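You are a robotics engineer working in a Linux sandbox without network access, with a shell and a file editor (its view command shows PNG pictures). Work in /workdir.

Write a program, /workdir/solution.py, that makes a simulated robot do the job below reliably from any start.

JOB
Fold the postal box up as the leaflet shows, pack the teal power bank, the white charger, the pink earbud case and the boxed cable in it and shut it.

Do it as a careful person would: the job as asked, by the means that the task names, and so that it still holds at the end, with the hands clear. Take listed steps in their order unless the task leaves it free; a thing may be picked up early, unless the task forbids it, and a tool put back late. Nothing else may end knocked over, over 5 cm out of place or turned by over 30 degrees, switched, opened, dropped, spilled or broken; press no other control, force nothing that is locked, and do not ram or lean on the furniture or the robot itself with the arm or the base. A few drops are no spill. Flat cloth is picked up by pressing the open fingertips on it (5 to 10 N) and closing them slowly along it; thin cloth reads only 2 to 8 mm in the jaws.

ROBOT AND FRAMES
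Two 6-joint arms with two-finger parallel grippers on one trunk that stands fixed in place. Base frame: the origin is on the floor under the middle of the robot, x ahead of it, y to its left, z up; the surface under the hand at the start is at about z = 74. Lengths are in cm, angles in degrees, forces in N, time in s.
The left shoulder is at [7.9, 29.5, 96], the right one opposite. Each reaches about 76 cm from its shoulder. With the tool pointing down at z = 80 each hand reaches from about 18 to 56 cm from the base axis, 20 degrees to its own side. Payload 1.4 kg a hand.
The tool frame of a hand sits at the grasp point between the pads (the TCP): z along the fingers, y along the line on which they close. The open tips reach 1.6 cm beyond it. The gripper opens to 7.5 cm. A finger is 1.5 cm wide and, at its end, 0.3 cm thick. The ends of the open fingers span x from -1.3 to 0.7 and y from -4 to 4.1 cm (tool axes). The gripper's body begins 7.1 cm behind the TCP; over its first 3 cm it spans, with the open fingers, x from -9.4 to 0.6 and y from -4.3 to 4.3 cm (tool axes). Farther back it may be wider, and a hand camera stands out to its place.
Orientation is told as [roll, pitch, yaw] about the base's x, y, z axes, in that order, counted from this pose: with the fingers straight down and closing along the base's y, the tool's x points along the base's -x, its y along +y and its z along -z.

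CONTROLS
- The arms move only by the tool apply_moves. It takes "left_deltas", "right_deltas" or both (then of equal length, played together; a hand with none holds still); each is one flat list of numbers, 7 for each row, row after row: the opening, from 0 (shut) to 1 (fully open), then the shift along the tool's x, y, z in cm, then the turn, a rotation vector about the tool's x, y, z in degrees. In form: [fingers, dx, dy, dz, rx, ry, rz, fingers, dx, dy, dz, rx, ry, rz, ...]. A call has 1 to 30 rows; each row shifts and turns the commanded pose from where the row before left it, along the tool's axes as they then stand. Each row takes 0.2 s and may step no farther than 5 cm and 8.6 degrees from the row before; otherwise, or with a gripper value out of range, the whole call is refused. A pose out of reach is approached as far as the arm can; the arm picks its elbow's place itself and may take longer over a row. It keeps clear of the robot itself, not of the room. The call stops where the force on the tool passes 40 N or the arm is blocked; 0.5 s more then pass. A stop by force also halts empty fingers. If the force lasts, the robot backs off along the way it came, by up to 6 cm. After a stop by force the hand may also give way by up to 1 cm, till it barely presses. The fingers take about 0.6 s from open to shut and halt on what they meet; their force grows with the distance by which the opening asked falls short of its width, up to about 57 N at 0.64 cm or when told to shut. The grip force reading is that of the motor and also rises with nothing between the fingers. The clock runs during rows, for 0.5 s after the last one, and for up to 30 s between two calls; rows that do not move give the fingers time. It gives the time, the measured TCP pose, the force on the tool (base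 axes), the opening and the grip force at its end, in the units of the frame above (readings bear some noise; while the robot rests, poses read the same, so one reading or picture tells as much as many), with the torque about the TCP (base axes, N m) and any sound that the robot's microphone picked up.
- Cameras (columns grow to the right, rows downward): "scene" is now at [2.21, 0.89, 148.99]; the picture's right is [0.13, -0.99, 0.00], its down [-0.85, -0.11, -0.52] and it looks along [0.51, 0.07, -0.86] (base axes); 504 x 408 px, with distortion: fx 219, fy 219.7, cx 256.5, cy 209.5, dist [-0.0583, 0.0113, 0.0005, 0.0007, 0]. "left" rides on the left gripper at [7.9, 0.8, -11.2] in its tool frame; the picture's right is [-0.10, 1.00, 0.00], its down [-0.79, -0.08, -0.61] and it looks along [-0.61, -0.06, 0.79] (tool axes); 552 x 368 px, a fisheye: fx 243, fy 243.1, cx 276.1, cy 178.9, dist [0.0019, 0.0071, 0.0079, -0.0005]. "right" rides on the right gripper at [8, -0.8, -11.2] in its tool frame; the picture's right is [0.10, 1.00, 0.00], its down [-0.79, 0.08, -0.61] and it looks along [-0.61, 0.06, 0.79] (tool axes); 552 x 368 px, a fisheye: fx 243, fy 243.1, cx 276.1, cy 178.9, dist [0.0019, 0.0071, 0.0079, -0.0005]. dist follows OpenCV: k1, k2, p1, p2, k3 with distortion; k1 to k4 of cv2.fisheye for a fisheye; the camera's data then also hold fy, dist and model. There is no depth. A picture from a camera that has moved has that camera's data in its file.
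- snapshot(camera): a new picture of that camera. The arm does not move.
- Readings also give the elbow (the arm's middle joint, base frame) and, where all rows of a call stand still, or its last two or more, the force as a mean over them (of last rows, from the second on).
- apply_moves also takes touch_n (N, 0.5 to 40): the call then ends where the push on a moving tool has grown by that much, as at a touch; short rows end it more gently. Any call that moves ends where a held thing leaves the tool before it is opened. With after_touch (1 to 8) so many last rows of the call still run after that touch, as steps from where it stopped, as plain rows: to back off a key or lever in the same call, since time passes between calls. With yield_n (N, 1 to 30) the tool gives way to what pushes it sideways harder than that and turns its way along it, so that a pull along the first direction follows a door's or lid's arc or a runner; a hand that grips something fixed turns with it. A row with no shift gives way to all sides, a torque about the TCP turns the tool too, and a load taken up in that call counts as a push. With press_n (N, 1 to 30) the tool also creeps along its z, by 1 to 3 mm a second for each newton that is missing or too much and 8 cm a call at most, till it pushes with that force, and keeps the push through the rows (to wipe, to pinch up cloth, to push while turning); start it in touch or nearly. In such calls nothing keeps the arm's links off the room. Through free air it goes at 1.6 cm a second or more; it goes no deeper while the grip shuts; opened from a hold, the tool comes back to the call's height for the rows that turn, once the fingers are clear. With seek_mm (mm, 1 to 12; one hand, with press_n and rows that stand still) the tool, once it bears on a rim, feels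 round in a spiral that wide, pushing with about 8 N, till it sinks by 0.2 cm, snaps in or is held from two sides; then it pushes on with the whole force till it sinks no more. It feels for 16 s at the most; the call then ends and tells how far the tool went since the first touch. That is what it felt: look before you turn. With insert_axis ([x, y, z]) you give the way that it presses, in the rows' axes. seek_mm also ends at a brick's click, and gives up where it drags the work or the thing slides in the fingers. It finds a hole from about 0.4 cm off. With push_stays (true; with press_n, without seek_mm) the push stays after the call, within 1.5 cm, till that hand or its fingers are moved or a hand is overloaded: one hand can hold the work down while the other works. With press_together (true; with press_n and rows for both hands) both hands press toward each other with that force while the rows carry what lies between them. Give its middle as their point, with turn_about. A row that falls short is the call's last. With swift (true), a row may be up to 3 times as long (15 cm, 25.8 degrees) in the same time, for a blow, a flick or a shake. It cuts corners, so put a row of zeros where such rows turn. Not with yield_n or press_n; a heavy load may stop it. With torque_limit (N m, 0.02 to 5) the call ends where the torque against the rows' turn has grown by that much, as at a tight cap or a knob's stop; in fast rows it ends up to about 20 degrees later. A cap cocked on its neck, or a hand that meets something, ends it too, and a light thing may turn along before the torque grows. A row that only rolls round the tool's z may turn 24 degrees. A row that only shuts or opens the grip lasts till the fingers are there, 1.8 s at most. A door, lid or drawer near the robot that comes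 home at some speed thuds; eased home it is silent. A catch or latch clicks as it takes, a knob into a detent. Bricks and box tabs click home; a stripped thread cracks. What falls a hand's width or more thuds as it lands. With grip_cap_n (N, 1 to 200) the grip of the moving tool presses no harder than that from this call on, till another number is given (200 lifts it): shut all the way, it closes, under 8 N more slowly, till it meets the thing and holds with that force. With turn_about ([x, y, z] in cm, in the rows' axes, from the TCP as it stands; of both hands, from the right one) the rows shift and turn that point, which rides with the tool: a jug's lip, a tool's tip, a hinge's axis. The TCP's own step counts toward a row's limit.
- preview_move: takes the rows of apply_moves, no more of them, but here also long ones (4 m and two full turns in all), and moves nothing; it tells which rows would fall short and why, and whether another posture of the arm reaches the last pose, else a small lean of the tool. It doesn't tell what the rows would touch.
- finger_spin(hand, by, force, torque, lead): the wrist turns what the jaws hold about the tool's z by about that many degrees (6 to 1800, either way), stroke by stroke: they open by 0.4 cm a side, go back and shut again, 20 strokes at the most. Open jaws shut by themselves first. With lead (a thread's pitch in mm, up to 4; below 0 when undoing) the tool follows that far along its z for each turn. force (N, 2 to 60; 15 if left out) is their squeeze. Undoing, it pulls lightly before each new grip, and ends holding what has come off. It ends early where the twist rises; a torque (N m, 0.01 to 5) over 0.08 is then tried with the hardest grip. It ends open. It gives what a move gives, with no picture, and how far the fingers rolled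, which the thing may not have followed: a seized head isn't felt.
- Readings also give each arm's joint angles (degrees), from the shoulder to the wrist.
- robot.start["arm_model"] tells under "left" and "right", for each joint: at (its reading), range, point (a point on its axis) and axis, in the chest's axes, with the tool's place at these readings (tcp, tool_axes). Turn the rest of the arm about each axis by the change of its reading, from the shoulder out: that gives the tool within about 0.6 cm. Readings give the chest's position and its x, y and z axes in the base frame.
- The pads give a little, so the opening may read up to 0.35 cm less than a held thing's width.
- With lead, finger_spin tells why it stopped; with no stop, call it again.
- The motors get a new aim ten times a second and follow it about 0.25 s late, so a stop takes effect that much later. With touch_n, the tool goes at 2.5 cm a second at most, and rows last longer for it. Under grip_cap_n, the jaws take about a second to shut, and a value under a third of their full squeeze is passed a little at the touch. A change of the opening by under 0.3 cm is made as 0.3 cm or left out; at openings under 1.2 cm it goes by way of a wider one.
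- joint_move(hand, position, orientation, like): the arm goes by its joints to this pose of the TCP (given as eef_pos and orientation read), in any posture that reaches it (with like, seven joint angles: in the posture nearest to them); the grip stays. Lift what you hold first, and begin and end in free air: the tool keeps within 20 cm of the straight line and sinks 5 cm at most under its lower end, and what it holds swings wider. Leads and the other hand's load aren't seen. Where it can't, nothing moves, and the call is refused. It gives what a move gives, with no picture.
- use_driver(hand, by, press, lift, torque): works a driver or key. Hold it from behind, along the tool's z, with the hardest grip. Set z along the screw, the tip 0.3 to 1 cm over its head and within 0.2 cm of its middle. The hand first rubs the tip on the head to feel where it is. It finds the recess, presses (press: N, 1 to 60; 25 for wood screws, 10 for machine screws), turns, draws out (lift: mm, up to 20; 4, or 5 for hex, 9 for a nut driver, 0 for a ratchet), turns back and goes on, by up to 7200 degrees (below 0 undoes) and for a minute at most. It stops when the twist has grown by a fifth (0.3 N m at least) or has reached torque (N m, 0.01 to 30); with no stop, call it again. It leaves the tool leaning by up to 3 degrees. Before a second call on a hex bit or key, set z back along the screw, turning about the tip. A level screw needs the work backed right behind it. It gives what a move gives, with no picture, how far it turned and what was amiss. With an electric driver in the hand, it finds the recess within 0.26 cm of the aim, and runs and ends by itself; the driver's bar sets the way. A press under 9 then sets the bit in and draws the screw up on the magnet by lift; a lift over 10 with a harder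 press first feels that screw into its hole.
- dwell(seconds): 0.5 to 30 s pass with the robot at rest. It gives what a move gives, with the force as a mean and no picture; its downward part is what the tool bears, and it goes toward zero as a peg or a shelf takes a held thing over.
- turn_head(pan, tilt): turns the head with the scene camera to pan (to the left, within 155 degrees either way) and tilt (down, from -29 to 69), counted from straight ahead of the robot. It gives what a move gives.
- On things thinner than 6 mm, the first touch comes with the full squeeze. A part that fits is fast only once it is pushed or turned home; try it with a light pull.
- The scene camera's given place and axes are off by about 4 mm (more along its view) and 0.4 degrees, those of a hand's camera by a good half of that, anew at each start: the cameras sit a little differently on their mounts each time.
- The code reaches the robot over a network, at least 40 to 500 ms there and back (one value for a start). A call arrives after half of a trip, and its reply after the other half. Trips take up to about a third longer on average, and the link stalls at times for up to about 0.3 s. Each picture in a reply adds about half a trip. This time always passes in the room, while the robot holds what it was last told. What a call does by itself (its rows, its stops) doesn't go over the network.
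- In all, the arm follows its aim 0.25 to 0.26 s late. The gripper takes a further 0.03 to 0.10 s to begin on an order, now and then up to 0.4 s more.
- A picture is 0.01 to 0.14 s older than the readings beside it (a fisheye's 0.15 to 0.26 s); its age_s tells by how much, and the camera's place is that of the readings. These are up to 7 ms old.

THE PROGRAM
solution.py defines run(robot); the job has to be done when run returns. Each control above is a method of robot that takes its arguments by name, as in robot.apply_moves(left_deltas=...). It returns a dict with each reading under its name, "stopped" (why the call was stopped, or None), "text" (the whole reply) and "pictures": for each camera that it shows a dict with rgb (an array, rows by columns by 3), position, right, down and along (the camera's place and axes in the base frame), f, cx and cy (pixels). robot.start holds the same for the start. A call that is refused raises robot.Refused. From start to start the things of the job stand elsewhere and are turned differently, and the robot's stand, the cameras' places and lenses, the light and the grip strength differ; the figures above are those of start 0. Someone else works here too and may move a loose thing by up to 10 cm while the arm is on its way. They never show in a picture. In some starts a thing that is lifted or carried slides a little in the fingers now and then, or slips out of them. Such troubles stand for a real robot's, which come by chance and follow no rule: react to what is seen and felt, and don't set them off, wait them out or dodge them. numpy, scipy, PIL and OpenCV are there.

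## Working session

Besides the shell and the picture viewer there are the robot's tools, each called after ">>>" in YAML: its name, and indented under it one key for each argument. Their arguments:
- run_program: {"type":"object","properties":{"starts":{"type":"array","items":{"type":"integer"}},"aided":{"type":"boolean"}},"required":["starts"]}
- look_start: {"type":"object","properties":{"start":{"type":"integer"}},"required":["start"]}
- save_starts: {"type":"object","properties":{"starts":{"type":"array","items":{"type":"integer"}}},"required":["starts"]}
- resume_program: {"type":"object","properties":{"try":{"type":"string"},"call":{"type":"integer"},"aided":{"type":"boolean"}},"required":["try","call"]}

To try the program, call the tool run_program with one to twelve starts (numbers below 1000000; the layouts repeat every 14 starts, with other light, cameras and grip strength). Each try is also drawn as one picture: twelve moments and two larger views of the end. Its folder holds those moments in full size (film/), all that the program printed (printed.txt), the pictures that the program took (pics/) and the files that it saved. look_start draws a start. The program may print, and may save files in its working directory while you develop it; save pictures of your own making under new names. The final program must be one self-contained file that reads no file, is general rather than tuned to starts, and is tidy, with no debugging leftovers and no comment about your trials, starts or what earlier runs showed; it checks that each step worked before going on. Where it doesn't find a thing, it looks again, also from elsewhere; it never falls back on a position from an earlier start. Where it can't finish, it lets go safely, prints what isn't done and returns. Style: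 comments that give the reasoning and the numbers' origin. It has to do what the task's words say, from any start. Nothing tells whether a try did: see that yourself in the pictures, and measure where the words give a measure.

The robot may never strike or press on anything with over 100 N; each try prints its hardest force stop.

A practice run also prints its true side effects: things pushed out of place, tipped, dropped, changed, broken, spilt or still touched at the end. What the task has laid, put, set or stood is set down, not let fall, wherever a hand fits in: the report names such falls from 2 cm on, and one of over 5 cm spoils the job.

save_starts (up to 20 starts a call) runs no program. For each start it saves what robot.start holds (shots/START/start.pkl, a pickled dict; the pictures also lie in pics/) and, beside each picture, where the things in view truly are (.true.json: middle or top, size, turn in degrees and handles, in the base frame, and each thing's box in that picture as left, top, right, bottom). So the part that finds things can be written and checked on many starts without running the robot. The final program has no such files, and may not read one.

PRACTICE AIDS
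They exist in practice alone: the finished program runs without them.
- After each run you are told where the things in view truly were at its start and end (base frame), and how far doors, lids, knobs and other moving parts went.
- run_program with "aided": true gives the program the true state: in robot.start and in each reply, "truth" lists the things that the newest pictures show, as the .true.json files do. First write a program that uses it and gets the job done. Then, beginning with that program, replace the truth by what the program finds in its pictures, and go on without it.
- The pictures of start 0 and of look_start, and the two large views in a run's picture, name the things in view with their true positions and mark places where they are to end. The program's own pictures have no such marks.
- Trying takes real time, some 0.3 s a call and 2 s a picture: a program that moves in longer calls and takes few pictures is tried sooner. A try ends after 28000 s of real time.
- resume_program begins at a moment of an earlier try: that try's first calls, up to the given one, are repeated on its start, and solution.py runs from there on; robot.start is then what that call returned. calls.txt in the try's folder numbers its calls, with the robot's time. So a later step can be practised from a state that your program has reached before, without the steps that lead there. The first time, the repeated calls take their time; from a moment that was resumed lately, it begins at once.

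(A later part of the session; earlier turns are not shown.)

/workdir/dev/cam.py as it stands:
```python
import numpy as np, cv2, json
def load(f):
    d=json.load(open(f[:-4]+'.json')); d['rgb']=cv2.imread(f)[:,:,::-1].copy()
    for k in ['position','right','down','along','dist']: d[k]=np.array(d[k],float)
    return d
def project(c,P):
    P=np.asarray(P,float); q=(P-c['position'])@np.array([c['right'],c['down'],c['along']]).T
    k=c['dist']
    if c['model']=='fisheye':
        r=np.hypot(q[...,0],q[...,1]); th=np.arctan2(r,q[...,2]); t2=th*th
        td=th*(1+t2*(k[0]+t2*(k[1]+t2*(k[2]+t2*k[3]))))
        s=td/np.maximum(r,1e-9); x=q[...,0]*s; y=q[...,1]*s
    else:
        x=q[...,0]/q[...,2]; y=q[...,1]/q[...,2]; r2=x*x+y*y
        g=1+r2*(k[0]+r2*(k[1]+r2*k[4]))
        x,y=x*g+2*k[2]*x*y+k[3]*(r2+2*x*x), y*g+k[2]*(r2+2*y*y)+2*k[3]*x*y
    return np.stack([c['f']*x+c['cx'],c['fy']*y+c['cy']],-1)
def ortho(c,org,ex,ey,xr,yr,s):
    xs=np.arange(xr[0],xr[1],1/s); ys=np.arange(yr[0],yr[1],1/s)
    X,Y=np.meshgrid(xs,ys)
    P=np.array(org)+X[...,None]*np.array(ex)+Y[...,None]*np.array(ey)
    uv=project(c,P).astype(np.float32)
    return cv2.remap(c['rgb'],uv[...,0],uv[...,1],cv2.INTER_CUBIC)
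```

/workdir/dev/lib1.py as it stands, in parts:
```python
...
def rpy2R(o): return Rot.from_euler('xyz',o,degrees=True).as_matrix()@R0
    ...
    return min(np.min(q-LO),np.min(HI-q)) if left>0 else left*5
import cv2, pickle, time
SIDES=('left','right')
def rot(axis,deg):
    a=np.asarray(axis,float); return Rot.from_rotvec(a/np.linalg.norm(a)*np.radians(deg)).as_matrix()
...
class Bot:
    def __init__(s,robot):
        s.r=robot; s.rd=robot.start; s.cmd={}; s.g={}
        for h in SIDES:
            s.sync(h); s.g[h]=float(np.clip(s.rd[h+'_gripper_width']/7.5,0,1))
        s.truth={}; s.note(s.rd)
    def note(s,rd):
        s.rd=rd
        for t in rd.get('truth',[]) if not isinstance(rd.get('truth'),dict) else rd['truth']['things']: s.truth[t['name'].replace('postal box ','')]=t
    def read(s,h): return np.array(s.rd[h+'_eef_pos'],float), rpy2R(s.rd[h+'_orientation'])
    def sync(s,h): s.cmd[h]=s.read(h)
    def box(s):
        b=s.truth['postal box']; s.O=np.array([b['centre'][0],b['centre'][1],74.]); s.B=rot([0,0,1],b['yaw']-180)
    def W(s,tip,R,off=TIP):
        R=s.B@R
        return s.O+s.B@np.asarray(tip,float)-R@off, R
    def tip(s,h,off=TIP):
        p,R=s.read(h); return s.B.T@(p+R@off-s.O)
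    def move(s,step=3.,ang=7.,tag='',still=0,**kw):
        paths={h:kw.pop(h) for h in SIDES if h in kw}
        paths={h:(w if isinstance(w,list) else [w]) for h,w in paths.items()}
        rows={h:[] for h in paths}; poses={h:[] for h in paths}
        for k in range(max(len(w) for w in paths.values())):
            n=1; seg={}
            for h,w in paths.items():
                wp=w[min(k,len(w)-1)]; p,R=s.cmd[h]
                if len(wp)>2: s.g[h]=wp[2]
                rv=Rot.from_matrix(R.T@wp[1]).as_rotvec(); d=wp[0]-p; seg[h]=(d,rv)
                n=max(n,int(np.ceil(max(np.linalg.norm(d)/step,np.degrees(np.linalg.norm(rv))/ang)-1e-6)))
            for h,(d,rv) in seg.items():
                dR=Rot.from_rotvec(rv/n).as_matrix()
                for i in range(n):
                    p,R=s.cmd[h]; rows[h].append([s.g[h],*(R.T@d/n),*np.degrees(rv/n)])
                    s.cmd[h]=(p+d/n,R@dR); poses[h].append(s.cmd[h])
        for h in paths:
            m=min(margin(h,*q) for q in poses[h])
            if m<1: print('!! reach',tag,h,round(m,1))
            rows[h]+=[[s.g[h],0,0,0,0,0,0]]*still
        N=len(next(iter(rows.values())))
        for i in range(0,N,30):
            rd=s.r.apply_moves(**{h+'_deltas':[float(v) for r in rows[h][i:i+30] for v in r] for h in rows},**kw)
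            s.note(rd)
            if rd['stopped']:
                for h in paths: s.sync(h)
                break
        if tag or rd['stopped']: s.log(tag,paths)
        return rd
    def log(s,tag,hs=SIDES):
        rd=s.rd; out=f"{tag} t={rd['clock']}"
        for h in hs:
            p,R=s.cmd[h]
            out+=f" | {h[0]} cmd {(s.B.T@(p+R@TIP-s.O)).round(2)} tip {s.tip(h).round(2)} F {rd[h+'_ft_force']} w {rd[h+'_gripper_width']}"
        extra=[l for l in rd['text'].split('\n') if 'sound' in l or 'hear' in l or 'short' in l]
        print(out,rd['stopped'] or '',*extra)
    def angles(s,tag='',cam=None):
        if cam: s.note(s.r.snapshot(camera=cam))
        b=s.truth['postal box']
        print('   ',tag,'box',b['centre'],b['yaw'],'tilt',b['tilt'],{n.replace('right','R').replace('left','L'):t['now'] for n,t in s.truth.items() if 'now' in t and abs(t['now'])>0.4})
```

>>> run_program:
  starts: [0]
  aided: true

```text
start 0: the program ran to its end; ended at 25 s after 20 calls; force stops 0; side effects: return box is still touched; picture: runs/005_start0/film.png
truly, at the start (base frame, cm): postal box middle [42.1, -12.9, 74.1], turned 176.0 degrees; teal power bank middle [62.7, 11.8, 75.7], turned 148.0 degrees; postal box inside top [42.0, -13.1, 74.3], turned 176.0 degrees; white charger middle [55.9, 16.0, 75.7], turned 148.0 degrees; pink earbud case middle [49.6, 20.0, 75.7], turned 148.0 degrees; boxed cable middle [42.8, 24.2, 75.6], turned 148.0 degrees; postal box right side middle [30.5, -12.1, 74.1], turned to 0.0 degrees (shut 90.0, open 0.0); postal box right front ear middle [31.3, -0.9, 74.1], turned to -0.0 degrees (shut 90.0, open 0.0); postal box front wall middle [42.8, -1.8, 74.1], turned to -0.0 degrees (shut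 90.0, open 0.0); postal box wall top middle [43.0, 0.9, 74.1], turned to -0.0 degrees (shut 90.0, open 0.0); postal box inner wall middle [43.2, 3.6, 74.1], turned to 0.0 degrees (shut 90.0, open 0.0); postal box right back ear middle [29.8, -23.1, 74.1], turned to 0.0 degrees (shut 90.0, open 0.0); postal box back wall middle [41.3, -23.9, 74.1], turned to -0.0 degrees (shut 90.0, open 0.0); work tray middle [52.9, 18.4, 74.3], turned 148.0 degrees; postal box left side middle [53.6, -13.7, 74.1], turned to 0.0 degrees (shut 90.0, open 0.0); postal box left front ear middle [54.4, -2.5, 74.1], turned to -0.0 degrees (shut 90.0, open 0.0)
truly, at the end (base frame, cm): postal box middle [42.1, -13.0, 74.1], turned 176.0 degrees; teal power bank middle [62.7, 11.8, 75.7], turned 148.0 degrees; postal box inside top [42.1, -13.1, 74.3], turned 176.0 degrees; white charger middle [55.9, 16.0, 75.7], turned 148.0 degrees; pink earbud case middle [49.6, 20.0, 75.7], turned 148.0 degrees; boxed cable middle [42.8, 24.2, 75.6], turned 148.0 degrees; postal box front wall middle [42.9, -1.9, 74.2], turned to 0.0 degrees (shut 90.0, open 0.0); postal box wall top middle [43.1, 0.8, 74.2], turned to -0.0 degrees (shut 90.0, open 0.0); postal box right side middle [30.6, -12.1, 74.1], turned to 0.0 degrees (shut 90.0, open 0.0); postal box inner wall middle [43.3, 3.5, 74.2], turned to -0.0 degrees (shut 90.0, open 0.0); postal box right back ear middle [29.8, -23.1, 74.2], turned to 0.0 degrees (shut 90.0, open 0.0); postal box left front ear middle [54.4, -2.6, 74.2], turned to 0.0 degrees (shut 90.0, open 0.0); postal box left side middle [53.6, -13.8, 74.2], turned to 0.0 degrees (shut 90.0, open 0.0); postal box right front ear middle [31.4, -0.9, 74.2], turned to 0.0 degrees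 (shut 90.0, open 0.0); postal box back wall middle [41.3, -24.0, 74.1], turned to 0.0 degrees (shut 90.0, open 0.0); postal box left back ear middle [52.8, -24.8, 74.2], turned to 0.0 degrees (shut 90.0, open 0.0)
truly, parts that move: postal box right side turns from 90 (shut) to 0 (open) degrees: 0 at the start, 0 to 0 on the way, 0 at the end; postal box right front ear turns from 90 (shut) to 0 (open) degrees: -0 at the start, -0 to -0 on the way, 0 at the end; postal box front wall turns from 90 (shut) to 0 (open) degrees: -0 at the start, -0 to -0 on the way, 0 at the end; postal box wall top turns from 90 (shut) to 0 (open) degrees: -0 at the start, -0 to -0 on the way, -0 at the end; postal box inner wall turns from 90 (shut) to 0 (open) degrees: 0 at the start, 0 to 0 on the way, -0 at the end; postal box right back ear turns from 90 (shut) to 0 (open) degrees: 0 at the start, 0 to 0 on the way, 0 at the end; postal box back wall turns from 90 (shut) to 0 (open) degrees: -0 at the start, -0 to -0 on the way, 0 at the end; postal box left side turns from 90 (shut) to 0 (open) degrees: 0 at the start, 0 to 0 on the way, 0 at the end
 t=4.8 | l cmd [0.  5.  1.5] tip [0.15 5.01 1.59] F [0.1, -1.4, 1.0] w 0.0 | r cmd [-15.   -3.    1.5] tip [-14.95  -3.03   1.65] F [0.1, -0.1, 1.5] w 0.0 
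touchL t=6.3 | l cmd [0.04 5.03 1.01] tip [0.04 5.03 1.01] F [-0.3, 0.3, 2.4] w 0.0 stopped in row 5 (left hand): the force on the tool changed by as much as was asked; the commanded pose now lies on the row's line, as far along as the tool got
clock: 6.3
left_eef_pos: [42.55, -6.97, 76.32]
left_orientation: [0.0, -34.9, -93.5]
left_ft_force: [-0.3, 0.3, 2.4]
left_ft_torque: [0.02, 0.02, -0.01]
left_gripper_width: 0.0
left_grip_force: 43.5
left_joint angles: [40.1, 54.0, 0.0, 78.7, 24.8, 62.6, -47.9]
left_elbow: [23.9, 15.01, 111.51]
right
press t=7.8 | l cmd [0.04 5.03 0.71] tip [0.08 4.98 1.  ] F [0.5, 0.9, 3.2] w 0.0 
press t=9.2 | l cmd [0.04 5.03 0.41] tip [0.09 4.99 0.88] F [-1.4, 2.6, 7.5] w 0.0 
press t=10.7 | l cmd [0.04 5.03 0.11] tip [0.03 4.97 0.81] F [-0.8, 4.0, 11.5] w 0.0 
touchR t=12.9 | r cmd [-15.06  -3.11  -0.03] tip [-15.06  -3.11  -0.03] F [1.1, -0.6, -0.4] w 0.0 stopped in row 8 (right hand): the force on the tool changed by as much as was asked; the commanded pose now lies on the row's line, as far along as the tool got
    before box [42.1, -13.0, 74.1] 176.0 tilt 0 {}
in t=14.5 | r cmd [-14.4   -3.    -0.03] tip [-14.67  -3.15  -0.05] F [-4.0, 1.4, 7.1] w 0.0 
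in t=15.5 | r cmd [-14.    -3.    -0.03] tip [-14.67  -3.16  -0.08] F [-7.8, 0.8, 11.6] w 0.0 
in t=16.5 | r cmd [-13.6   -3.    -0.03] tip [-14.65  -3.19  -0.12] F [-13.3, 3.7, 23.5] w 0.0 
    pushed box [42.1, -13.0, 74.1] 176.0 tilt 0 {}
arc5 t=17.7 | r cmd [-13.53  -3.     0.36] tip [-14.64  -3.13  -0.04] F [-7.5, 1.9, 8.2] w 0.0 
     box [42.1, -13.0, 74.1] 176.0 tilt 0 {}
arc10 t=18.7 | r cmd [-13.48  -3.     0.74] tip [-13.75  -2.97   0.39] F [0.5, 0.9, -1.2] w 0.0 
     box [42.1, -13.0, 74.1] 176.0 tilt 0 {}
arc20 t=20.1 | r cmd [-13.28  -3.     1.48] tip [-13.44  -2.8    1.32] F [-0.2, 0.0, -0.5] w 0.0 
     box [42.1, -13.0, 74.1] 176.0 tilt 0 {}
arc30 t=21.6 | r cmd [-12.96  -3.     2.17] tip [-13.07  -2.88   1.97] F [0.2, 0.1, 0.3] w 0.0 
     box [42.1, -13.0, 74.1] 176.0 tilt 0 {}
arc45 t=23.4 | r cmd [-12.26  -3.     3.08] tip [-12.25  -2.89   2.92] F [-0.1, 0.1, -1.1] w 0.0 
     box [42.1, -13.0, 74.1] 176.0 tilt 0 {}
    pushed box [42.1, -13.0, 74.1] 176.0 tilt 0 {}
off t=24.9 | r cmd [-16.  -3.   4.] tip [-15.87  -2.83   3.82] F [1.0, 0.6, -0.5] w 0.0 
    off box [42.1, -13.0, 74.1] 176.0 tilt 0 {}
```

```bash
cd /workdir; cat dev/lib1.py > solution.py; cat >> solution.py <<'EOF'
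def run(robot):
    b=Bot(robot); b.box()
    RL=rot([1,0,0],-35)@rpy2R([0,0,-90])
    RR=rot([0,1,0],-20)@rpy2R([0,0,90])
    b.move(left=(*b.W([0,5,8],RL),0),right=(*b.W([-15,-3,8],RR),0))
    b.move(left=b.W([0,5,1.5],RL))
    b.move(left=b.W([0,5,0.2],RL),step=0.3,tag='press')
    for lean in [20,45,0]:
        RR=rot([0,1,0],-lean)@rpy2R([0,0,90])
        b.move(right=b.W([-15.2,-3,1.2],RR))
        b.move(right=b.W([-15.2,-3,-1],RR),step=0.15,touch_n=3,tag='touchR')
        z=b.tip('right')[2]+0.15
        b.move(right=b.W([-15.2,-3,z],RR),step=0.2,tag='up')
        for u in [-14.5,-14.1,-13.7,-13.3]:
            b.move(right=b.W([u,-3,z],RR),step=0.2,tag='in')
        b.angles('pushed','right')
        for a in [10,20]:
            t=np.radians(a)
            b.move(right=b.W([-9.15-4.1*np.cos(t),-3,z+4.1*np.sin(t)],RR),step=0.2,tag=f'arc{a}')
            b.angles('')
        b.angles('pushed','right')
        b.move(right=b.W([-16,-3,2],RR),step=1)
        b.angles('off','right')
EOF
```

```text
(no output)
```

>>> run_program:
  starts: [0]
  aided: true

```text
start 0: the program ran to its end; ended at 49 s after 42 calls; force stops 0; side effects: none; picture: runs/006_start0/film.png
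truly, at the start (base frame, cm): postal box middle [42.1, -12.9, 74.1], turned 176.0 degrees; teal power bank middle [62.7, 11.8, 75.7], turned 148.0 degrees; postal box inside top [42.0, -13.1, 74.3], turned 176.0 degrees; white charger middle [55.9, 16.0, 75.7], turned 148.0 degrees; pink earbud case middle [49.6, 20.0, 75.7], turned 148.0 degrees; boxed cable middle [42.8, 24.2, 75.6], turned 148.0 degrees; postal box right side middle [30.5, -12.1, 74.1], turned to 0.0 degrees (shut 90.0, open 0.0); postal box right front ear middle [31.3, -0.9, 74.1], turned to -0.0 degrees (shut 90.0, open 0.0); postal box front wall middle [42.8, -1.8, 74.1], turned to -0.0 degrees (shut 90.0, open 0.0); postal box wall top middle [43.0, 0.9, 74.1], turned to -0.0 degrees (shut 90.0, open 0.0); postal box inner wall middle [43.2, 3.6, 74.1], turned to 0.0 degrees (shut 90.0, open 0.0); postal box right back ear middle [29.8, -23.1, 74.1], turned to 0.0 degrees (shut 90.0, open 0.0); postal box back wall middle [41.3, -23.9, 74.1], turned to -0.0 degrees (shut 90.0, open 0.0); work tray middle [52.9, 18.4, 74.3], turned 148.0 degrees; postal box left side middle [53.6, -13.7, 74.1], turned to 0.0 degrees (shut 90.0, open 0.0); postal box left front ear middle [54.4, -2.5, 74.1], turned to -0.0 degrees (shut 90.0, open 0.0)
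truly, at the end (base frame, cm): postal box middle [42.1, -12.9, 74.2], turned 176.0 degrees; teal power bank middle [62.7, 11.8, 75.7], turned 148.0 degrees; postal box inside top [42.1, -13.1, 74.3], turned 176.0 degrees; white charger middle [55.9, 16.0, 75.7], turned 148.0 degrees; pink earbud case middle [49.6, 20.0, 75.7], turned 148.0 degrees; boxed cable middle [42.8, 24.2, 75.6], turned 148.0 degrees; postal box front wall middle [42.9, -1.9, 74.2], turned to 0.0 degrees (shut 90.0, open 0.0); postal box right side middle [30.5, -12.1, 74.2], turned to -0.0 degrees (shut 90.0, open 0.0); postal box wall top middle [43.1, 0.9, 74.2], turned to -0.0 degrees (shut 90.0, open 0.0); postal box inner wall middle [43.3, 3.5, 74.2], turned to -0.0 degrees (shut 90.0, open 0.0); postal box right back ear middle [29.8, -23.1, 74.2], turned to 0.0 degrees (shut 90.0, open 0.0); postal box left front ear middle [54.4, -2.5, 74.2], turned to 0.0 degrees (shut 90.0, open 0.0); postal box left side middle [53.6, -13.8, 74.2], turned to 0.0 degrees (shut 90.0, open 0.0); postal box right front ear middle [31.4, -0.9, 74.2], turned to 0.0 degrees (shut 90.0, open 0.0); postal box back wall middle [41.3, -24.0, 74.2], turned to -0.0 degrees (shut 90.0, open 0.0); postal box left back ear middle [52.8, -24.7, 74.2], turned to 0.0 degrees (shut 90.0, open 0.0)
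truly, parts that move: postal box right side turns from 90 (shut) to 0 (open) degrees: 0 at the start, 0 to 0 on the way, -0 at the end; postal box right front ear turns from 90 (shut) to 0 (open) degrees: -0 at the start, -0 to -0 on the way, 0 at the end; postal box front wall turns from 90 (shut) to 0 (open) degrees: -0 at the start, -0 to -0 on the way, 0 at the end; postal box wall top turns from 90 (shut) to 0 (open) degrees: -0 at the start, -0 to -0 on the way, -0 at the end; postal box inner wall turns from 90 (shut) to 0 (open) degrees: 0 at the start, 0 to 0 on the way, -0 at the end; postal box right back ear turns from 90 (shut) to 0 (open) degrees: 0 at the start, 0 to 0 on the way, 0 at the end; postal box back wall turns from 90 (shut) to 0 (open) degrees: -0 at the start, -0 to -0 on the way, -0 at the end; postal box left side turns from 90 (shut) to 0 (open) degrees: 0 at the start, 0 to 0 on the way, 0 at the end
3] w 0.0 
     box [42.1, -12.9, 74.1] 176.0 tilt 0 {}
    pushed box [42.1, -12.9, 74.1] 176.0 tilt 0 {}
    off box [42.1, -12.9, 74.1] 176.0 tilt 0 {}
touchR t=23.2 | r cmd [-14.76  -2.58   1.94] tip [-14.76  -2.58   1.94] F [-0.5, -0.3, 0.4] w 0.0 stopped in row 3 (right hand): the force on the tool changed by as much as was asked (hand on the robot's body); the commanded pose now lies on the row's line, as far along as the tool got
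up t=24.6 | r cmd [-15.2   -3.     2.09] tip [-14.42  -2.59   2.32] F [4.3, -3.0, 10.7] w 0.0 
in t=26.0 | r cmd [-14.5   -3.     2.09] tip [-14.16  -2.75   1.95] F [-0.3, -0.2, -0.2] w 0.0 
in t=27.1 | r cmd [-14.1   -3.     2.09] tip [-13.84  -2.9    1.89] F [-0.4, 0.2, 0.8] w 0.0 
in t=28.1 | r cmd [-13.7   -3.     2.09] tip [-13.47  -2.9    1.81] F [0.0, -1.2, 1.4] w 0.0 
in t=29.1 | r cmd [-13.3   -3.     2.09] tip [-13.02  -2.86   1.82] F [-0.2, -1.5, 0.7] w 0.0 
    pushed box [42.1, -12.9, 74.1] 176.0 tilt 0 {}
arc10 t=30.7 | r cmd [-13.19  -3.     2.81] tip [-12.74  -2.83   2.33] F [0.4, 0.1, -1.5] w 0.0 
     box [42.1, -12.9, 74.1] 176.0 tilt 0 {}
arc20 t=32.1 | r cmd [-13.   -3.    3.5] tip [-12.58  -2.76   3.04] F [-1.0, 0.6, -0.9] w 0.0 
     box [42.1, -12.9, 74.1] 176.0 tilt 0 {}
    pushed box [42.1, -12.9, 74.1] 176.0 tilt 0 {}
    off box [42.1, -12.9, 74.1] 176.0 tilt 0 {}
touchR t=38.5 | r cmd [-14.62  -2.82   0.25] tip [-14.62  -2.82   0.25] F [-0.2, -0.7, 0.5] w 0.0 stopped in row 10 (right hand): the force on the tool changed by as much as was asked; the commanded pose now lies on the row's line, as far along as the tool got
up t=40.1 | r cmd [-15.2  -3.    0.4] tip [-15.3   -2.96   0.36] F [0.2, 0.8, -0.9] w 0.0 
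in t=41.5 | r cmd [-14.5  -3.    0.4] tip [-14.62  -2.81   0.42] F [-1.8, -0.7, 0.1] w 0.0 
in t=42.5 | r cmd [-14.1  -3.    0.4] tip [-14.21  -2.77   0.43] F [-1.2, -0.4, 0.0] w 0.0 
in t=43.5 | r cmd [-13.7  -3.    0.4] tip [-13.78  -2.77   0.44] F [-0.4, -0.7, 1.0] w 0.0 
in t=44.6 | r cmd [-13.3  -3.    0.4] tip [-13.54  -2.76   0.4 ] F [-1.7, 0.2, 1.5] w 0.0 
    pushed box [42.1, -12.9, 74.2] 176.0 tilt 0 {}
arc10 t=46.1 | r cmd [-13.19  -3.     1.12] tip [-13.33  -2.8    0.95] F [0.2, 0.3, -0.6] w 0.0 
     box [42.1, -12.9, 74.2] 176.0 tilt 0 {}
arc20 t=47.6 | r cmd [-13.    -3.     1.81] tip [-13.1   -2.78   1.73] F [0.5, 1.4, -1.0] w 0.0 
     box [42.1, -12.9, 74.2] 176.0 tilt 0 {}
    pushed box [42.1, -12.9, 74.2] 176.0 tilt 0 {}
    off box [42.1, -12.9, 74.2] 176.0 tilt 0 {}
```

```bash
cd /workdir; head -14 runs/006_start0/printed.txt | cut -c1-150; python3 -c "
import sys,glob; sys.path.insert(0,'dev')
from cam import *
fs=sorted(glob.glob('runs/006_start0/pics/*_right.png'))[1:]
ims=[cv2.resize(load(f)['rgb'][60:230,160:400],None,fx=2.5,fy=2.5,interpolation=cv2.INTER_CUBIC) for f in [fs[0],fs[1],fs[6]]]
cv2.imwrite('tmp/o.png',np.hstack(ims)[:,:,::-1])
"
```

```text
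press t=6.6 | l cmd [0.  5.  0.2] tip [0.06 5.03 0.83] F [-3.0, 4.2, 9.0] w 0.0 
touchR t=10.5 | r cmd [-1.528e+01 -3.000e+00 -1.000e-02] tip [-1.528e+01 -3.000e+00 -1.000e-02] F [-0.7, 0.3, 2.8] w 0.0 stopped in row 10 (right hand
up t=11.4 | r cmd [-15.2   -3.     0.14] tip [-15.13  -3.     0.05] F [-0.2, 0.5, -1.2] w 0.0 
in t=12.8 | r cmd [-14.5   -3.     0.14] tip [-14.5   -3.03   0.13] F [-0.4, 0.0, 0.9] w 0.0 
in t=13.8 | r cmd [-14.1   -3.     0.14] tip [-14.12  -3.11   0.12] F [-1.7, 0.6, 0.2] w 0.0 
in t=14.8 | r cmd [-13.7   -3.     0.14] tip [-13.64  -3.1    0.2 ] F [0.3, -0.3, 0.8] w 0.0 
in t=15.8 | r cmd [-13.3   -3.     0.14] tip [-13.26  -3.1    0.18] F [-0.8, -0.6, 0.9] w 0.0 
    pushed box [42.1, -12.9, 74.1] 176.0 tilt 0 {}
arc10 t=17.4 | r cmd [-13.19  -3.     0.85] tip [-13.15  -2.99   0.74] F [-0.5, 0.1, -1.0] w 0.0 
     box [42.1, -12.9, 74.1] 176.0 tilt 0 {}
arc20 t=18.9 | r cmd [-13.    -3.     1.54] tip [-12.9   -3.04   1.42] F [-1.1, 0.5, -0.3] w 0.0 
     box [42.1, -12.9, 74.1] 176.0 tilt 0 {}
    pushed box [42.1, -12.9, 74.1] 176.0 tilt 0 {}
    off box [42.1, -12.9, 74.1] 176.0 tilt 0 {}
```

View /workdir/tmp/o.png

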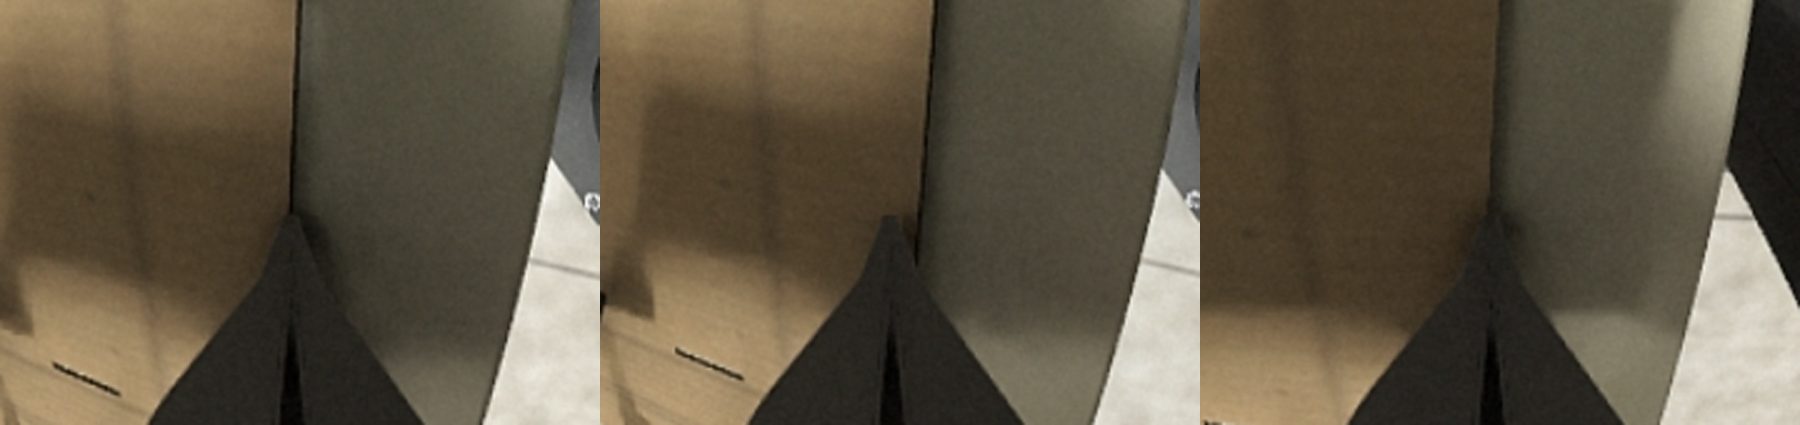

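```bash
cd /workdir; cat dev/lib1.py > solution.py; cat >> solution.py <<'EOF'
def run(robot):
    b=Bot(robot); b.box()
    RL=rot([1,0,0],-35)@rpy2R([0,0,-90])
    RR=rot([0,1,0],-8)@rpy2R([0,0,90])
    b.move(left=(*b.W([0,5,8],RL),0),right=(*b.W([-15,-3,8],RR),1))
    b.move(left=b.W([0,5,1.5],RL))
    b.move(left=b.W([0,5,0.2],RL),step=0.3)
    off=np.array([0,3.75,1.6])
    for lean,dz in [(8,-0.05),(25,0.0)]:
        RR=rot([0,1,0],-lean)@rpy2R([0,0,90])
        b.move(right=b.W([-14.4,-3,1.2],RR,off))
        b.move(right=b.W([-14.4,-3,-1],RR,off),step=0.15,touch_n=3)
        z=b.tip('right',off)[2]+dz
        for u in [-14.2,-13.9,-13.6,-13.3,-13.0]:
            b.move(right=b.W([u,-3,z],RR,off),step=0.2); print('in',u,round(z,2),b.tip('right',off).round(2),b.rd['right_ft_force'])
        b.angles('pushed','right')
        for a in [5,10,20,30]:
            t=np.radians(a)
            b.move(right=b.W([-8.7-4.3*np.cos(t),-3,z+4.3*np.sin(t)],RR,off),step=0.2); print('arc',a,b.tip('right',off).round(2),b.rd['right_ft_force'],b.truth['right side']['now'])
        b.angles('pushed','right')
        b.move(right=b.W([-16,-3,2],RR,off),step=1)
        b.angles('off','right')
EOF
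```

```text
(no output)
```

>>> run_program:
  starts: [0]
  aided: true

```text
start 0: the program ran to its end; ended at 38 s after 33 calls; force stops 0; side effects: return box is still touched; picture: runs/007_start0/film.png
truly, at the start (base frame, cm): postal box middle [42.1, -12.9, 74.1], turned 176.0 degrees; teal power bank middle [62.7, 11.8, 75.7], turned 148.0 degrees; postal box inside top [42.0, -13.1, 74.3], turned 176.0 degrees; white charger middle [55.9, 16.0, 75.7], turned 148.0 degrees; pink earbud case middle [49.6, 20.0, 75.7], turned 148.0 degrees; boxed cable middle [42.8, 24.2, 75.6], turned 148.0 degrees; postal box right side middle [30.5, -12.1, 74.1], turned to 0.0 degrees (shut 90.0, open 0.0); postal box right front ear middle [31.3, -0.9, 74.1], turned to -0.0 degrees (shut 90.0, open 0.0); postal box front wall middle [42.8, -1.8, 74.1], turned to -0.0 degrees (shut 90.0, open 0.0); postal box wall top middle [43.0, 0.9, 74.1], turned to -0.0 degrees (shut 90.0, open 0.0); postal box inner wall middle [43.2, 3.6, 74.1], turned to 0.0 degrees (shut 90.0, open 0.0); postal box right back ear middle [29.8, -23.1, 74.1], turned to 0.0 degrees (shut 90.0, open 0.0); postal box back wall middle [41.3, -23.9, 74.1], turned to -0.0 degrees (shut 90.0, open 0.0); work tray middle [52.9, 18.4, 74.3], turned 148.0 degrees; postal box left side middle [53.6, -13.7, 74.1], turned to 0.0 degrees (shut 90.0, open 0.0); postal box left front ear middle [54.4, -2.5, 74.1], turned to -0.0 degrees (shut 90.0, open 0.0)
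truly, at the end (base frame, cm): postal box middle [42.2, -13.0, 74.1], turned 176.0 degrees; teal power bank middle [62.7, 11.8, 75.7], turned 148.0 degrees; postal box inside top [42.1, -13.1, 74.3], turned 176.0 degrees; white charger middle [55.9, 16.0, 75.7], turned 148.0 degrees; pink earbud case middle [49.6, 20.0, 75.7], turned 148.0 degrees; boxed cable middle [42.8, 24.2, 75.6], turned 148.0 degrees; postal box front wall middle [42.9, -1.9, 74.2], turned to 0.0 degrees (shut 90.0, open 0.0); postal box right side middle [30.6, -12.2, 74.2], turned to 0.0 degrees (shut 90.0, open 0.0); postal box wall top middle [43.1, 0.8, 74.2], turned to -0.0 degrees (shut 90.0, open 0.0); postal box inner wall middle [43.3, 3.5, 74.2], turned to -0.0 degrees (shut 90.0, open 0.0); postal box right back ear middle [29.9, -23.2, 74.2], turned to 0.0 degrees (shut 90.0, open 0.0); postal box left front ear middle [54.4, -2.5, 74.2], turned to 0.0 degrees (shut 90.0, open 0.0); postal box left side middle [53.7, -13.7, 74.2], turned to 0.0 degrees (shut 90.0, open 0.0); postal box right front ear middle [31.4, -1.0, 74.2], turned to 0.0 degrees (shut 90.0, open 0.0); postal box back wall middle [41.4, -24.0, 74.1], turned to 0.0 degrees (shut 90.0, open 0.0); postal box left back ear middle [52.9, -24.7, 74.2], turned to 0.0 degrees (shut 90.0, open 0.0)
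truly, parts that move: postal box right side turns from 90 (shut) to 0 (open) degrees: 0 at the start, 0 to 0 on the way, 0 at the end; postal box right front ear turns from 90 (shut) to 0 (open) degrees: -0 at the start, -0 to -0 on the way, 0 at the end; postal box front wall turns from 90 (shut) to 0 (open) degrees: -0 at the start, -0 to -0 on the way, 0 at the end; postal box wall top turns from 90 (shut) to 0 (open) degrees: -0 at the start, -0 to -0 on the way, -0 at the end; postal box inner wall turns from 90 (shut) to 0 (open) degrees: 0 at the start, 0 to 0 on the way, -0 at the end; postal box right back ear turns from 90 (shut) to 0 (open) degrees: 0 at the start, 0 to 0 on the way, 0 at the end; postal box back wall turns from 90 (shut) to 0 (open) degrees: -0 at the start, -0 to -0 on the way, 0 at the end; postal box left side turns from 90 (shut) to 0 (open) degrees: 0 at the start, 0 to 0 on the way, 0 at the end
 t=10.2 | r cmd [-10.58  -3.03   0.73] tip [-10.58  -3.03   0.73] F [-0.4, 0.1, 3.0] w 7.51 stopped in row 10 (right hand): the force on the tool changed by as much as was asked; the commanded pose now lies on the row's line, as far along as the tool got
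in -14.2 0.14 [-14.28  -3.03   0.18] [-0.7, -0.4, 0.1]
in -13.9 0.14 [-14.01  -2.97   0.25] [0.0, -0.1, 0.1]
in -13.6 0.14 [-13.81  -3.01   0.17] [-1.0, -0.6, 0.9]
in -13.3 0.14 [-13.58  -3.05   0.18] [-1.1, -0.4, 2.3]
in -13.0 0.14 [-13.49  -3.05   0.18] [-2.6, -0.7, 1.0]
    pushed box [42.1, -12.9, 74.1] 176.0 tilt 0 {}
arc 5 [-13.42  -3.06   0.35] [-1.1, 0.1, -1.0] 0.0
arc 10 [-13.14  -2.89   0.75] [-0.3, 0.4, -1.3] 0.0
arc 20 [-12.95  -2.85   1.41] [0.4, 0.9, -0.6] 0.0
arc 30 [-12.59  -2.86   2.19] [-1.1, 0.7, -0.3] 0.0
    pushed box [42.2, -13.0, 74.1] 176.0 tilt 0 {}
    off box [42.2, -13.0, 74.1] 176.0 tilt 0 {}
 t=25.9 | r cmd [-11.12  -2.94   1.61] tip [-11.12  -2.94   1.61] F [-0.5, 0.1, 1.3] w 7.51 stopped in row 10 (right hand): the force on the tool changed by as much as was asked; the commanded pose now lies on the row's line, as far along as the tool got
in -14.2 0.04 [-1.427e+01 -3.000e+00  1.000e-02] [-0.6, 0.7, 2.5]
in -13.9 0.04 [-1.423e+01 -3.020e+00  1.000e-02] [-4.4, 1.5, 5.9]
in -13.6 0.04 [-1.422e+01 -3.030e+00  1.000e-02] [-6.2, 2.2, 8.9]
in -13.3 0.04 [-14.16  -3.05  -0.03] [-9.5, 2.4, 17.5]
in -13.0 0.04 [-14.17  -3.04  -0.02] [-8.8, 1.7, 14.4]
    pushed box [42.2, -13.0, 74.1] 176.0 tilt 0 {}
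arc 5 [-13.46  -3.06   0.26] [-0.7, 0.9, -0.1] 0.0
arc 10 [-13.1   -2.82   0.69] [0.7, 0.4, -0.6] 0.0
arc 20 [-12.81  -2.92   1.4 ] [-0.8, 0.0, -0.7] 0.0
arc 30 [-12.45  -2.99   2.09] [-0.3, 0.3, -1.0] 0.0
    pushed box [42.2, -13.0, 74.1] 176.0 tilt 0 {}
    off box [42.2, -13.0, 74.1] 176.0 tilt 0 {}
```

```bash
cd /workdir; cat dev/lib1.py > solution.py; cat >> solution.py <<'EOF'
def run(robot):
    b=Bot(robot); b.box()
    RL=rot([1,0,0],-35)@rpy2R([0,0,-90])
    RR=rot([0,1,0],-8)@rpy2R([0,0,90])
    b.move(left=(*b.W([0,0,8],RL),0),right=(*b.W([-15,-3,8],RR),1))
    b.move(left=b.W([0,0,1.5],RL))
    b.move(left=b.W([0,0,-0.2],RL),step=0.3)
    off=np.array([0,3.75,1.6])
    for lean,dz in [(8,-0.1)]:
        RR=rot([0,1,0],-lean)@rpy2R([0,0,90])
        b.move(right=b.W([-14.0,-3,1.2],RR,off))
        b.move(right=b.W([-14.0,-3,-1],RR,off),step=0.15,touch_n=3)
        z=b.tip('right',off)[2]+dz
        b.angles('down','right')
        for u in [-13.3,-13.0,-12.6,-12.2]:
            b.move(right=b.W([u,-3,z],RR,off),step=0.2); print('in',u,round(z,2),b.tip('right',off).round(2),b.rd['right_ft_force'])
        b.angles('pushed','right')
        for a in [3,6,10,15,20,30]:
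            t=np.radians(a)
            b.move(right=b.W([-8.7-3.5*np.cos(t),-3,z+4.85*np.sin(t)],RR,off),step=0.2); print('arc',a,b.tip('right',off).round(2),b.rd['right_ft_force'],b.truth['right side']['now'])
            if a in(6,15): b.angles('pushed','right')
        b.angles('pushed','right')
        b.move(right=b.W([-16,-3,2],RR,off),step=1)
        b.angles('off','right')
EOF
```

```text
(no output)
```

>>> run_program:
  starts: [0]
  aided: true

```text
start 0: the program ran to its end; ended at 28 s after 22 calls; force stops 0; side effects: return box is still touched; picture: runs/008_start0/film.png
truly, at the start (base frame, cm): postal box middle [42.1, -12.9, 74.1], turned 176.0 degrees; teal power bank middle [62.7, 11.8, 75.7], turned 148.0 degrees; postal box inside top [42.0, -13.1, 74.3], turned 176.0 degrees; white charger middle [55.9, 16.0, 75.7], turned 148.0 degrees; pink earbud case middle [49.6, 20.0, 75.7], turned 148.0 degrees; boxed cable middle [42.8, 24.2, 75.6], turned 148.0 degrees; postal box right side middle [30.5, -12.1, 74.1], turned to 0.0 degrees (shut 90.0, open 0.0); postal box right front ear middle [31.3, -0.9, 74.1], turned to -0.0 degrees (shut 90.0, open 0.0); postal box front wall middle [42.8, -1.8, 74.1], turned to -0.0 degrees (shut 90.0, open 0.0); postal box wall top middle [43.0, 0.9, 74.1], turned to -0.0 degrees (shut 90.0, open 0.0); postal box inner wall middle [43.2, 3.6, 74.1], turned to 0.0 degrees (shut 90.0, open 0.0); postal box right back ear middle [29.8, -23.1, 74.1], turned to 0.0 degrees (shut 90.0, open 0.0); postal box back wall middle [41.3, -23.9, 74.1], turned to -0.0 degrees (shut 90.0, open 0.0); work tray middle [52.9, 18.4, 74.3], turned 148.0 degrees; postal box left side middle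 [53.6, -13.7, 74.1], turned to 0.0 degrees (shut 90.0, open 0.0); postal box left front ear middle [54.4, -2.5, 74.1], turned to -0.0 degrees (shut 90.0, open 0.0)
truly, at the end (base frame, cm): postal box middle [42.1, -13.0, 74.1], turned 176.0 degrees; teal power bank middle [62.7, 11.8, 75.7], turned 148.0 degrees; postal box inside top [42.1, -13.1, 74.3], turned 176.0 degrees; white charger middle [55.9, 16.0, 75.7], turned 148.0 degrees; pink earbud case middle [49.6, 20.0, 75.7], turned 148.0 degrees; boxed cable middle [42.8, 24.2, 75.6], turned 148.0 degrees; postal box right side middle [30.5, -12.1, 74.1], turned to 0.0 degrees (shut 90.0, open 0.0); postal box front wall middle [42.9, -1.9, 74.1], turned to 0.0 degrees (shut 90.0, open 0.0); postal box right back ear middle [29.8, -23.1, 74.1], turned to 0.0 degrees (shut 90.0, open 0.0); postal box left side middle [53.6, -13.8, 74.1], turned to 0.0 degrees (shut 90.0, open 0.0); postal box wall top middle [43.1, 0.8, 74.1], turned to -0.0 degrees (shut 90.0, open 0.0); postal box back wall middle [41.3, -24.0, 74.1], turned to 0.0 degrees (shut 90.0, open 0.0); postal box right front ear middle [31.4, -0.9, 74.2], turned to 0.0 degrees (shut 90.0, open 0.0); postal box left front ear middle [54.4, -2.6, 74.2], turned to 0.0 degrees (shut 90.0, open 0.0); postal box inner wall middle [43.3, 3.5, 74.2], turned to -0.0 degrees (shut 90.0, open 0.0); postal box left back ear middle [52.8, -24.8, 74.1], turned to 0.0 degrees (shut 90.0, open 0.0)
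truly, parts that move: postal box right side turns from 90 (shut) to 0 (open) degrees: 0 at the start, 0 to 0 on the way, 0 at the end; postal box right front ear turns from 90 (shut) to 0 (open) degrees: -0 at the start, -0 to -0 on the way, 0 at the end; postal box front wall turns from 90 (shut) to 0 (open) degrees: -0 at the start, -0 to -0 on the way, 0 at the end; postal box wall top turns from 90 (shut) to 0 (open) degrees: -0 at the start, -0 to -0 on the way, -0 at the end; postal box inner wall turns from 90 (shut) to 0 (open) degrees: 0 at the start, 0 to 0 on the way, -0 at the end; postal box right back ear turns from 90 (shut) to 0 (open) degrees: 0 at the start, 0 to 0 on the way, 0 at the end; postal box back wall turns from 90 (shut) to 0 (open) degrees: -0 at the start, -0 to -0 on the way, 0 at the end; postal box left side turns from 90 (shut) to 0 (open) degrees: 0 at the start, 0 to 0 on the way, 0 at the end
    down box [42.1, -12.9, 74.1] 176.0 tilt 0 {}
in -13.3 1.69 [-15.75  -3.05   2.43] [0.6, 0.2, -0.7]
in -13.0 1.69 [-15.75  -3.04   2.44] [0.2, 0.6, -0.2]
in -12.6 1.69 [-15.75  -3.04   2.44] [-0.3, 0.0, -0.6]
in -12.2 1.69 [-15.74  -3.04   2.45] [0.9, 0.2, -0.8]
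    pushed box [42.1, -12.9, 74.1] 176.0 tilt 0 {}
arc 3 [-15.74  -3.06   2.55] [-0.1, -0.3, -0.8] 0.0
arc 6 [-15.76  -3.07   2.68] [0.0, 0.2, -0.7] 0.0
    pushed box [42.1, -12.9, 74.1] 176.0 tilt 0 {}
arc 10 [-15.76  -3.06   2.68] [0.3, 1.1, -0.6] 0.0
arc 15 [-15.75  -3.06   2.69] [0.3, -0.7, -0.2] 0.0
    pushed box [42.1, -12.9, 74.1] 176.0 tilt 0 {}
arc 20 [-15.75  -3.05   2.69] [-0.9, -0.4, -0.7] 0.0
arc 30 [-15.74  -3.05   2.69] [0.0, 0.0, -1.4] 0.0
    pushed box [42.1, -13.0, 74.1] 176.0 tilt 0 {}
    off box [42.1, -13.0, 74.1] 176.0 tilt 0 {}
```

```bash
cd /workdir; python3 - <<'EOF'
s=open('dev/lib1.py').read()
s=s.replace("""            s.note(rd)
            if rd['stopped']:""","""            s.note(rd)
            head=rd['text'].split('clock:')[0].strip()
            if not rd['stopped'] and not head.startswith('ran') and head not in s.heads: s.heads.add(head); print('   TEXT',head[:300])
            if rd['stopped']:""").replace("s.truth={};","s.truth={}; s.heads=set();")
s=s.replace("print(out,rd['stopped'] or '',*extra)","print(out,(rd['stopped'] or '').replace('the force on the tool changed by as much as was asked','touch').split('; the commanded pose now')[0],*extra)")
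s=s.replace("import cv2, pickle, time","import cv2, pickle, time\nnp.set_printoptions(suppress=True,linewidth=200)")
open('dev/lib1.py','w').write(s)
s=open('solution.py').read()
body=s[s.index('def run(robot)'):]
body=body.replace("b.move(left=(*b.W([0,0,8],RL),0),right=(*b.W([-15,-3,8],RR),1))","b.move(left=(*b.W([0,0,8],RL),0),right=(*b.W([-15,-3,8],RR),1))\n    b.move(left=b.W([0,0,1.5],RL),right=b.W([-10,-3,1.5],RR),tag='clash')\n    b.sync('left'); b.sync('right'); b.move(left=b.W([2,5,5],RL),right=b.W([-15,-3,5],RR))").replace("b.move(left=b.W([0,0,1.5],RL))\n    b.move(left=b.W([0,0,-0.2],RL)","b.move(left=b.W([2,5,1.5],RL))\n    b.move(left=b.W([2,5,-0.2],RL)")
open('solution.py','w').write(open('dev/lib1.py').read()+body)
EOF
```

```text
(no output)
```

>>> run_program:
  starts: [0]
  aided: true

```text
start 0: the program ran to its end; ended at 26 s after 24 calls; force stops 0; side effects: return box is still touched; picture: runs/009_start0/film.png
truly, at the start (base frame, cm): postal box middle [42.1, -12.9, 74.1], turned 176.0 degrees; teal power bank middle [62.7, 11.8, 75.7], turned 148.0 degrees; postal box inside top [42.0, -13.1, 74.3], turned 176.0 degrees; white charger middle [55.9, 16.0, 75.7], turned 148.0 degrees; pink earbud case middle [49.6, 20.0, 75.7], turned 148.0 degrees; boxed cable middle [42.8, 24.2, 75.6], turned 148.0 degrees; postal box right side middle [30.5, -12.1, 74.1], turned to 0.0 degrees (shut 90.0, open 0.0); postal box right front ear middle [31.3, -0.9, 74.1], turned to -0.0 degrees (shut 90.0, open 0.0); postal box front wall middle [42.8, -1.8, 74.1], turned to -0.0 degrees (shut 90.0, open 0.0); postal box wall top middle [43.0, 0.9, 74.1], turned to -0.0 degrees (shut 90.0, open 0.0); postal box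 inner wall middle [43.2, 3.6, 74.1], turned to 0.0 degrees (shut 90.0, open 0.0); postal box right back ear middle [29.8, -23.1, 74.1], turned to 0.0 degrees (shut 90.0, open 0.0); postal box back wall middle [41.3, -23.9, 74.1], turned to -0.0 degrees (shut 90.0, open 0.0); work tray middle [52.9, 18.4, 74.3], turned 148.0 degrees; postal box left side middle [53.6, -13.7, 74.1], turned to 0.0 degrees (shut 90.0, open 0.0); postal box left front ear middle [54.4, -2.5, 74.1], turned to -0.0 degrees (shut 90.0, open 0.0)
truly, at the end (base frame, cm): postal box middle [42.7, -13.1, 74.1], turned 176.0 degrees; teal power bank middle [62.7, 11.8, 75.7], turned 148.0 degrees; postal box inside top [42.7, -13.3, 74.3], turned 176.0 degrees; white charger middle [55.9, 16.0, 75.7], turned 148.0 degrees; pink earbud case middle [49.6, 20.0, 75.7], turned 148.0 degrees; boxed cable middle [42.8, 24.2, 75.6], turned 148.0 degrees; postal box right side middle [31.2, -12.4, 74.2], turned to 0.1 degrees (shut 90.0, open 0.0); postal box front wall middle [43.4, -2.1, 74.2], turned to 0.0 degrees (shut 90.0, open 0.0); postal box wall top middle [43.6, 0.6, 74.2], turned to -0.0 degrees (shut 90.0, open 0.0); postal box right back ear middle [30.5, -23.4, 74.2], turned to 0.0 degrees (shut 90.0, open 0.0); postal box inner wall middle [43.7, 3.3, 74.2], turned to -0.0 degrees (shut 90.0, open 0.0); postal box left front ear middle [54.9, -2.7, 74.2], turned to 0.0 degrees (shut 90.0, open 0.0); postal box left side middle [54.3, -13.9, 74.2], turned to 0.0 degrees (shut 90.0, open 0.0); postal box right front ear middle [31.9, -1.2, 74.2], turned to 0.0 degrees (shut 90.0, open 0.0); postal box back wall middle [42.0, -24.2, 74.1], turned to 0.0 degrees (shut 90.0, open 0.0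); postal box left back ear middle [53.5, -24.9, 74.2], turned to 0.0 degrees (shut 90.0, open 0.0)
truly, parts that move: postal box right side turns from 90 (shut) to 0 (open) degrees: 0 at the start, 0 to 0.1 on the way, 0.1 at the end; postal box right front ear turns from 90 (shut) to 0 (open) degrees: -0 at the start, -0 to -0 on the way, 0 at the end; postal box front wall turns from 90 (shut) to 0 (open) degrees: -0 at the start, -0 to -0 on the way, 0 at the end; postal box wall top turns from 90 (shut) to 0 (open) degrees: -0 at the start, -0 to -0 on the way, -0 at the end; postal box inner wall turns from 90 (shut) to 0 (open) degrees: 0 at the start, 0 to 0 on the way, -0 at the end; postal box right back ear turns from 90 (shut) to 0 (open) degrees: 0 at the start, 0 to 0 on the way, 0 at the end; postal box back wall turns from 90 (shut) to 0 (open) degrees: -0 at the start, -0 to -0 on the way, 0 at the end; postal box left side turns from 90 (shut) to 0 (open) degrees: 0 at the start, 0 to 0 on the way, 0 at the end
   TEXT 
clash t=4.8 | l cmd [-0.  -0.   1.5] tip [0.13 0.05 3.83] F [0.2, -1.6, 0.8] w 0.0 | r cmd [-10.   -3.    1.5] tip [-11.01  -3.17   3.23] F [-0.5, -0.8, 1.2] w 7.51  left hand out of reach, approached as far as the arm can: row 3 (row 3: the arm would meet the other arm; short by 2.2 cm and 0.0 degrees) right hand out of reach, approached as far as the arm can: row 3 (row 3: the arm would meet the other arm; short by 2.0 cm and 0.0 degrees)
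 t=12.2 | r cmd [-10.34  -2.89   0.71] tip [-10.34  -2.89   0.71] F [-0.1, -0.3, 1.7] w 7.51 stopped in row 9 (right hand): touch
    down box [42.1, -13.0, 74.1] 176.0 tilt 0 {}
in -13.3 0.07 [-13.59  -2.95   0.16] [-1.8, 0.7, 1.8]
in -13.0 0.07 [-13.49  -2.97   0.14] [-2.3, -0.9, 1.3]
in -12.6 0.07 [-13.46  -2.99   0.16] [-3.0, 0.1, 3.3]
in -12.2 0.07 [-13.35  -3.01   0.14] [-2.8, 0.1, 3.4]
    pushed box [42.2, -13.0, 74.1] 176.0 tilt 0 {}
arc 3 [-13.05  -3.12   0.24] [-0.7, -0.1, -0.6] 0.1
arc 6 [-12.65  -2.92   0.51] [-0.2, 0.9, -0.7] 0.1
    pushed box [42.7, -13.1, 74.2] 176.0 tilt 0 {}
arc 10 [-12.35  -2.77   0.78] [0.3, 0.1, 0.4] 0.1
arc 15 [-12.25  -2.69   1.2 ] [0.0, 0.1, -0.9] 0.1
    pushed box [42.7, -13.1, 74.1] 176.0 tilt 0 {}
arc 20 [-12.17  -2.84   1.5 ] [0.7, 0.9, -1.0] 0.1
arc 30 [-11.93  -2.83   2.26] [0.8, 0.9, -0.9] 0.1
    pushed box [42.7, -13.1, 74.1] 176.0 tilt 0 {}
    off box [42.7, -13.1, 74.1] 176.0 tilt 0 {}
```

```bash
cd /workdir; cat > dev/crop.py <<'EOF'
import sys,glob,cv2,numpy as np
# crop.py run cam x0 x1 y0 y1 scale cols idx...
run,cam=sys.argv[1:3]; x0,x1,y0,y1=map(int,sys.argv[3:7]); sc=float(sys.argv[7]); cols=int(sys.argv[8])
d=sorted(glob.glob(f'runs/{run}*'))[0]
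fs=sorted(glob.glob(f'{d}/pics/*_{cam}.png'),key=lambda f:int(f.split('/')[-1].split('_')[0]))[1:]
if len(sys.argv)>9: fs=[fs[int(i)] for i in sys.argv[9:]]
ims=[]
for f in fs:
    im=cv2.resize(cv2.imread(f)[y0:y1,x0:x1],None,fx=sc,fy=sc,interpolation=cv2.INTER_CUBIC)
    im=(255*(im/255.)**0.8).astype(np.uint8)
    cv2.putText(im,f.split('/')[-1][:-4],(3,14),0,0.5,(0,255,255)); ims.append(im)
while len(ims)%cols: ims.append(ims[0]*0)
cv2.imwrite('tmp/o.png',np.vstack([np.hstack(ims[i:i+cols]) for i in range(0,len(ims),cols)]))
print(len(fs))
EOF
python3 dev/crop.py 009 right 290 390 120 190 4 4 0 1 2 3
```

```text
4
```

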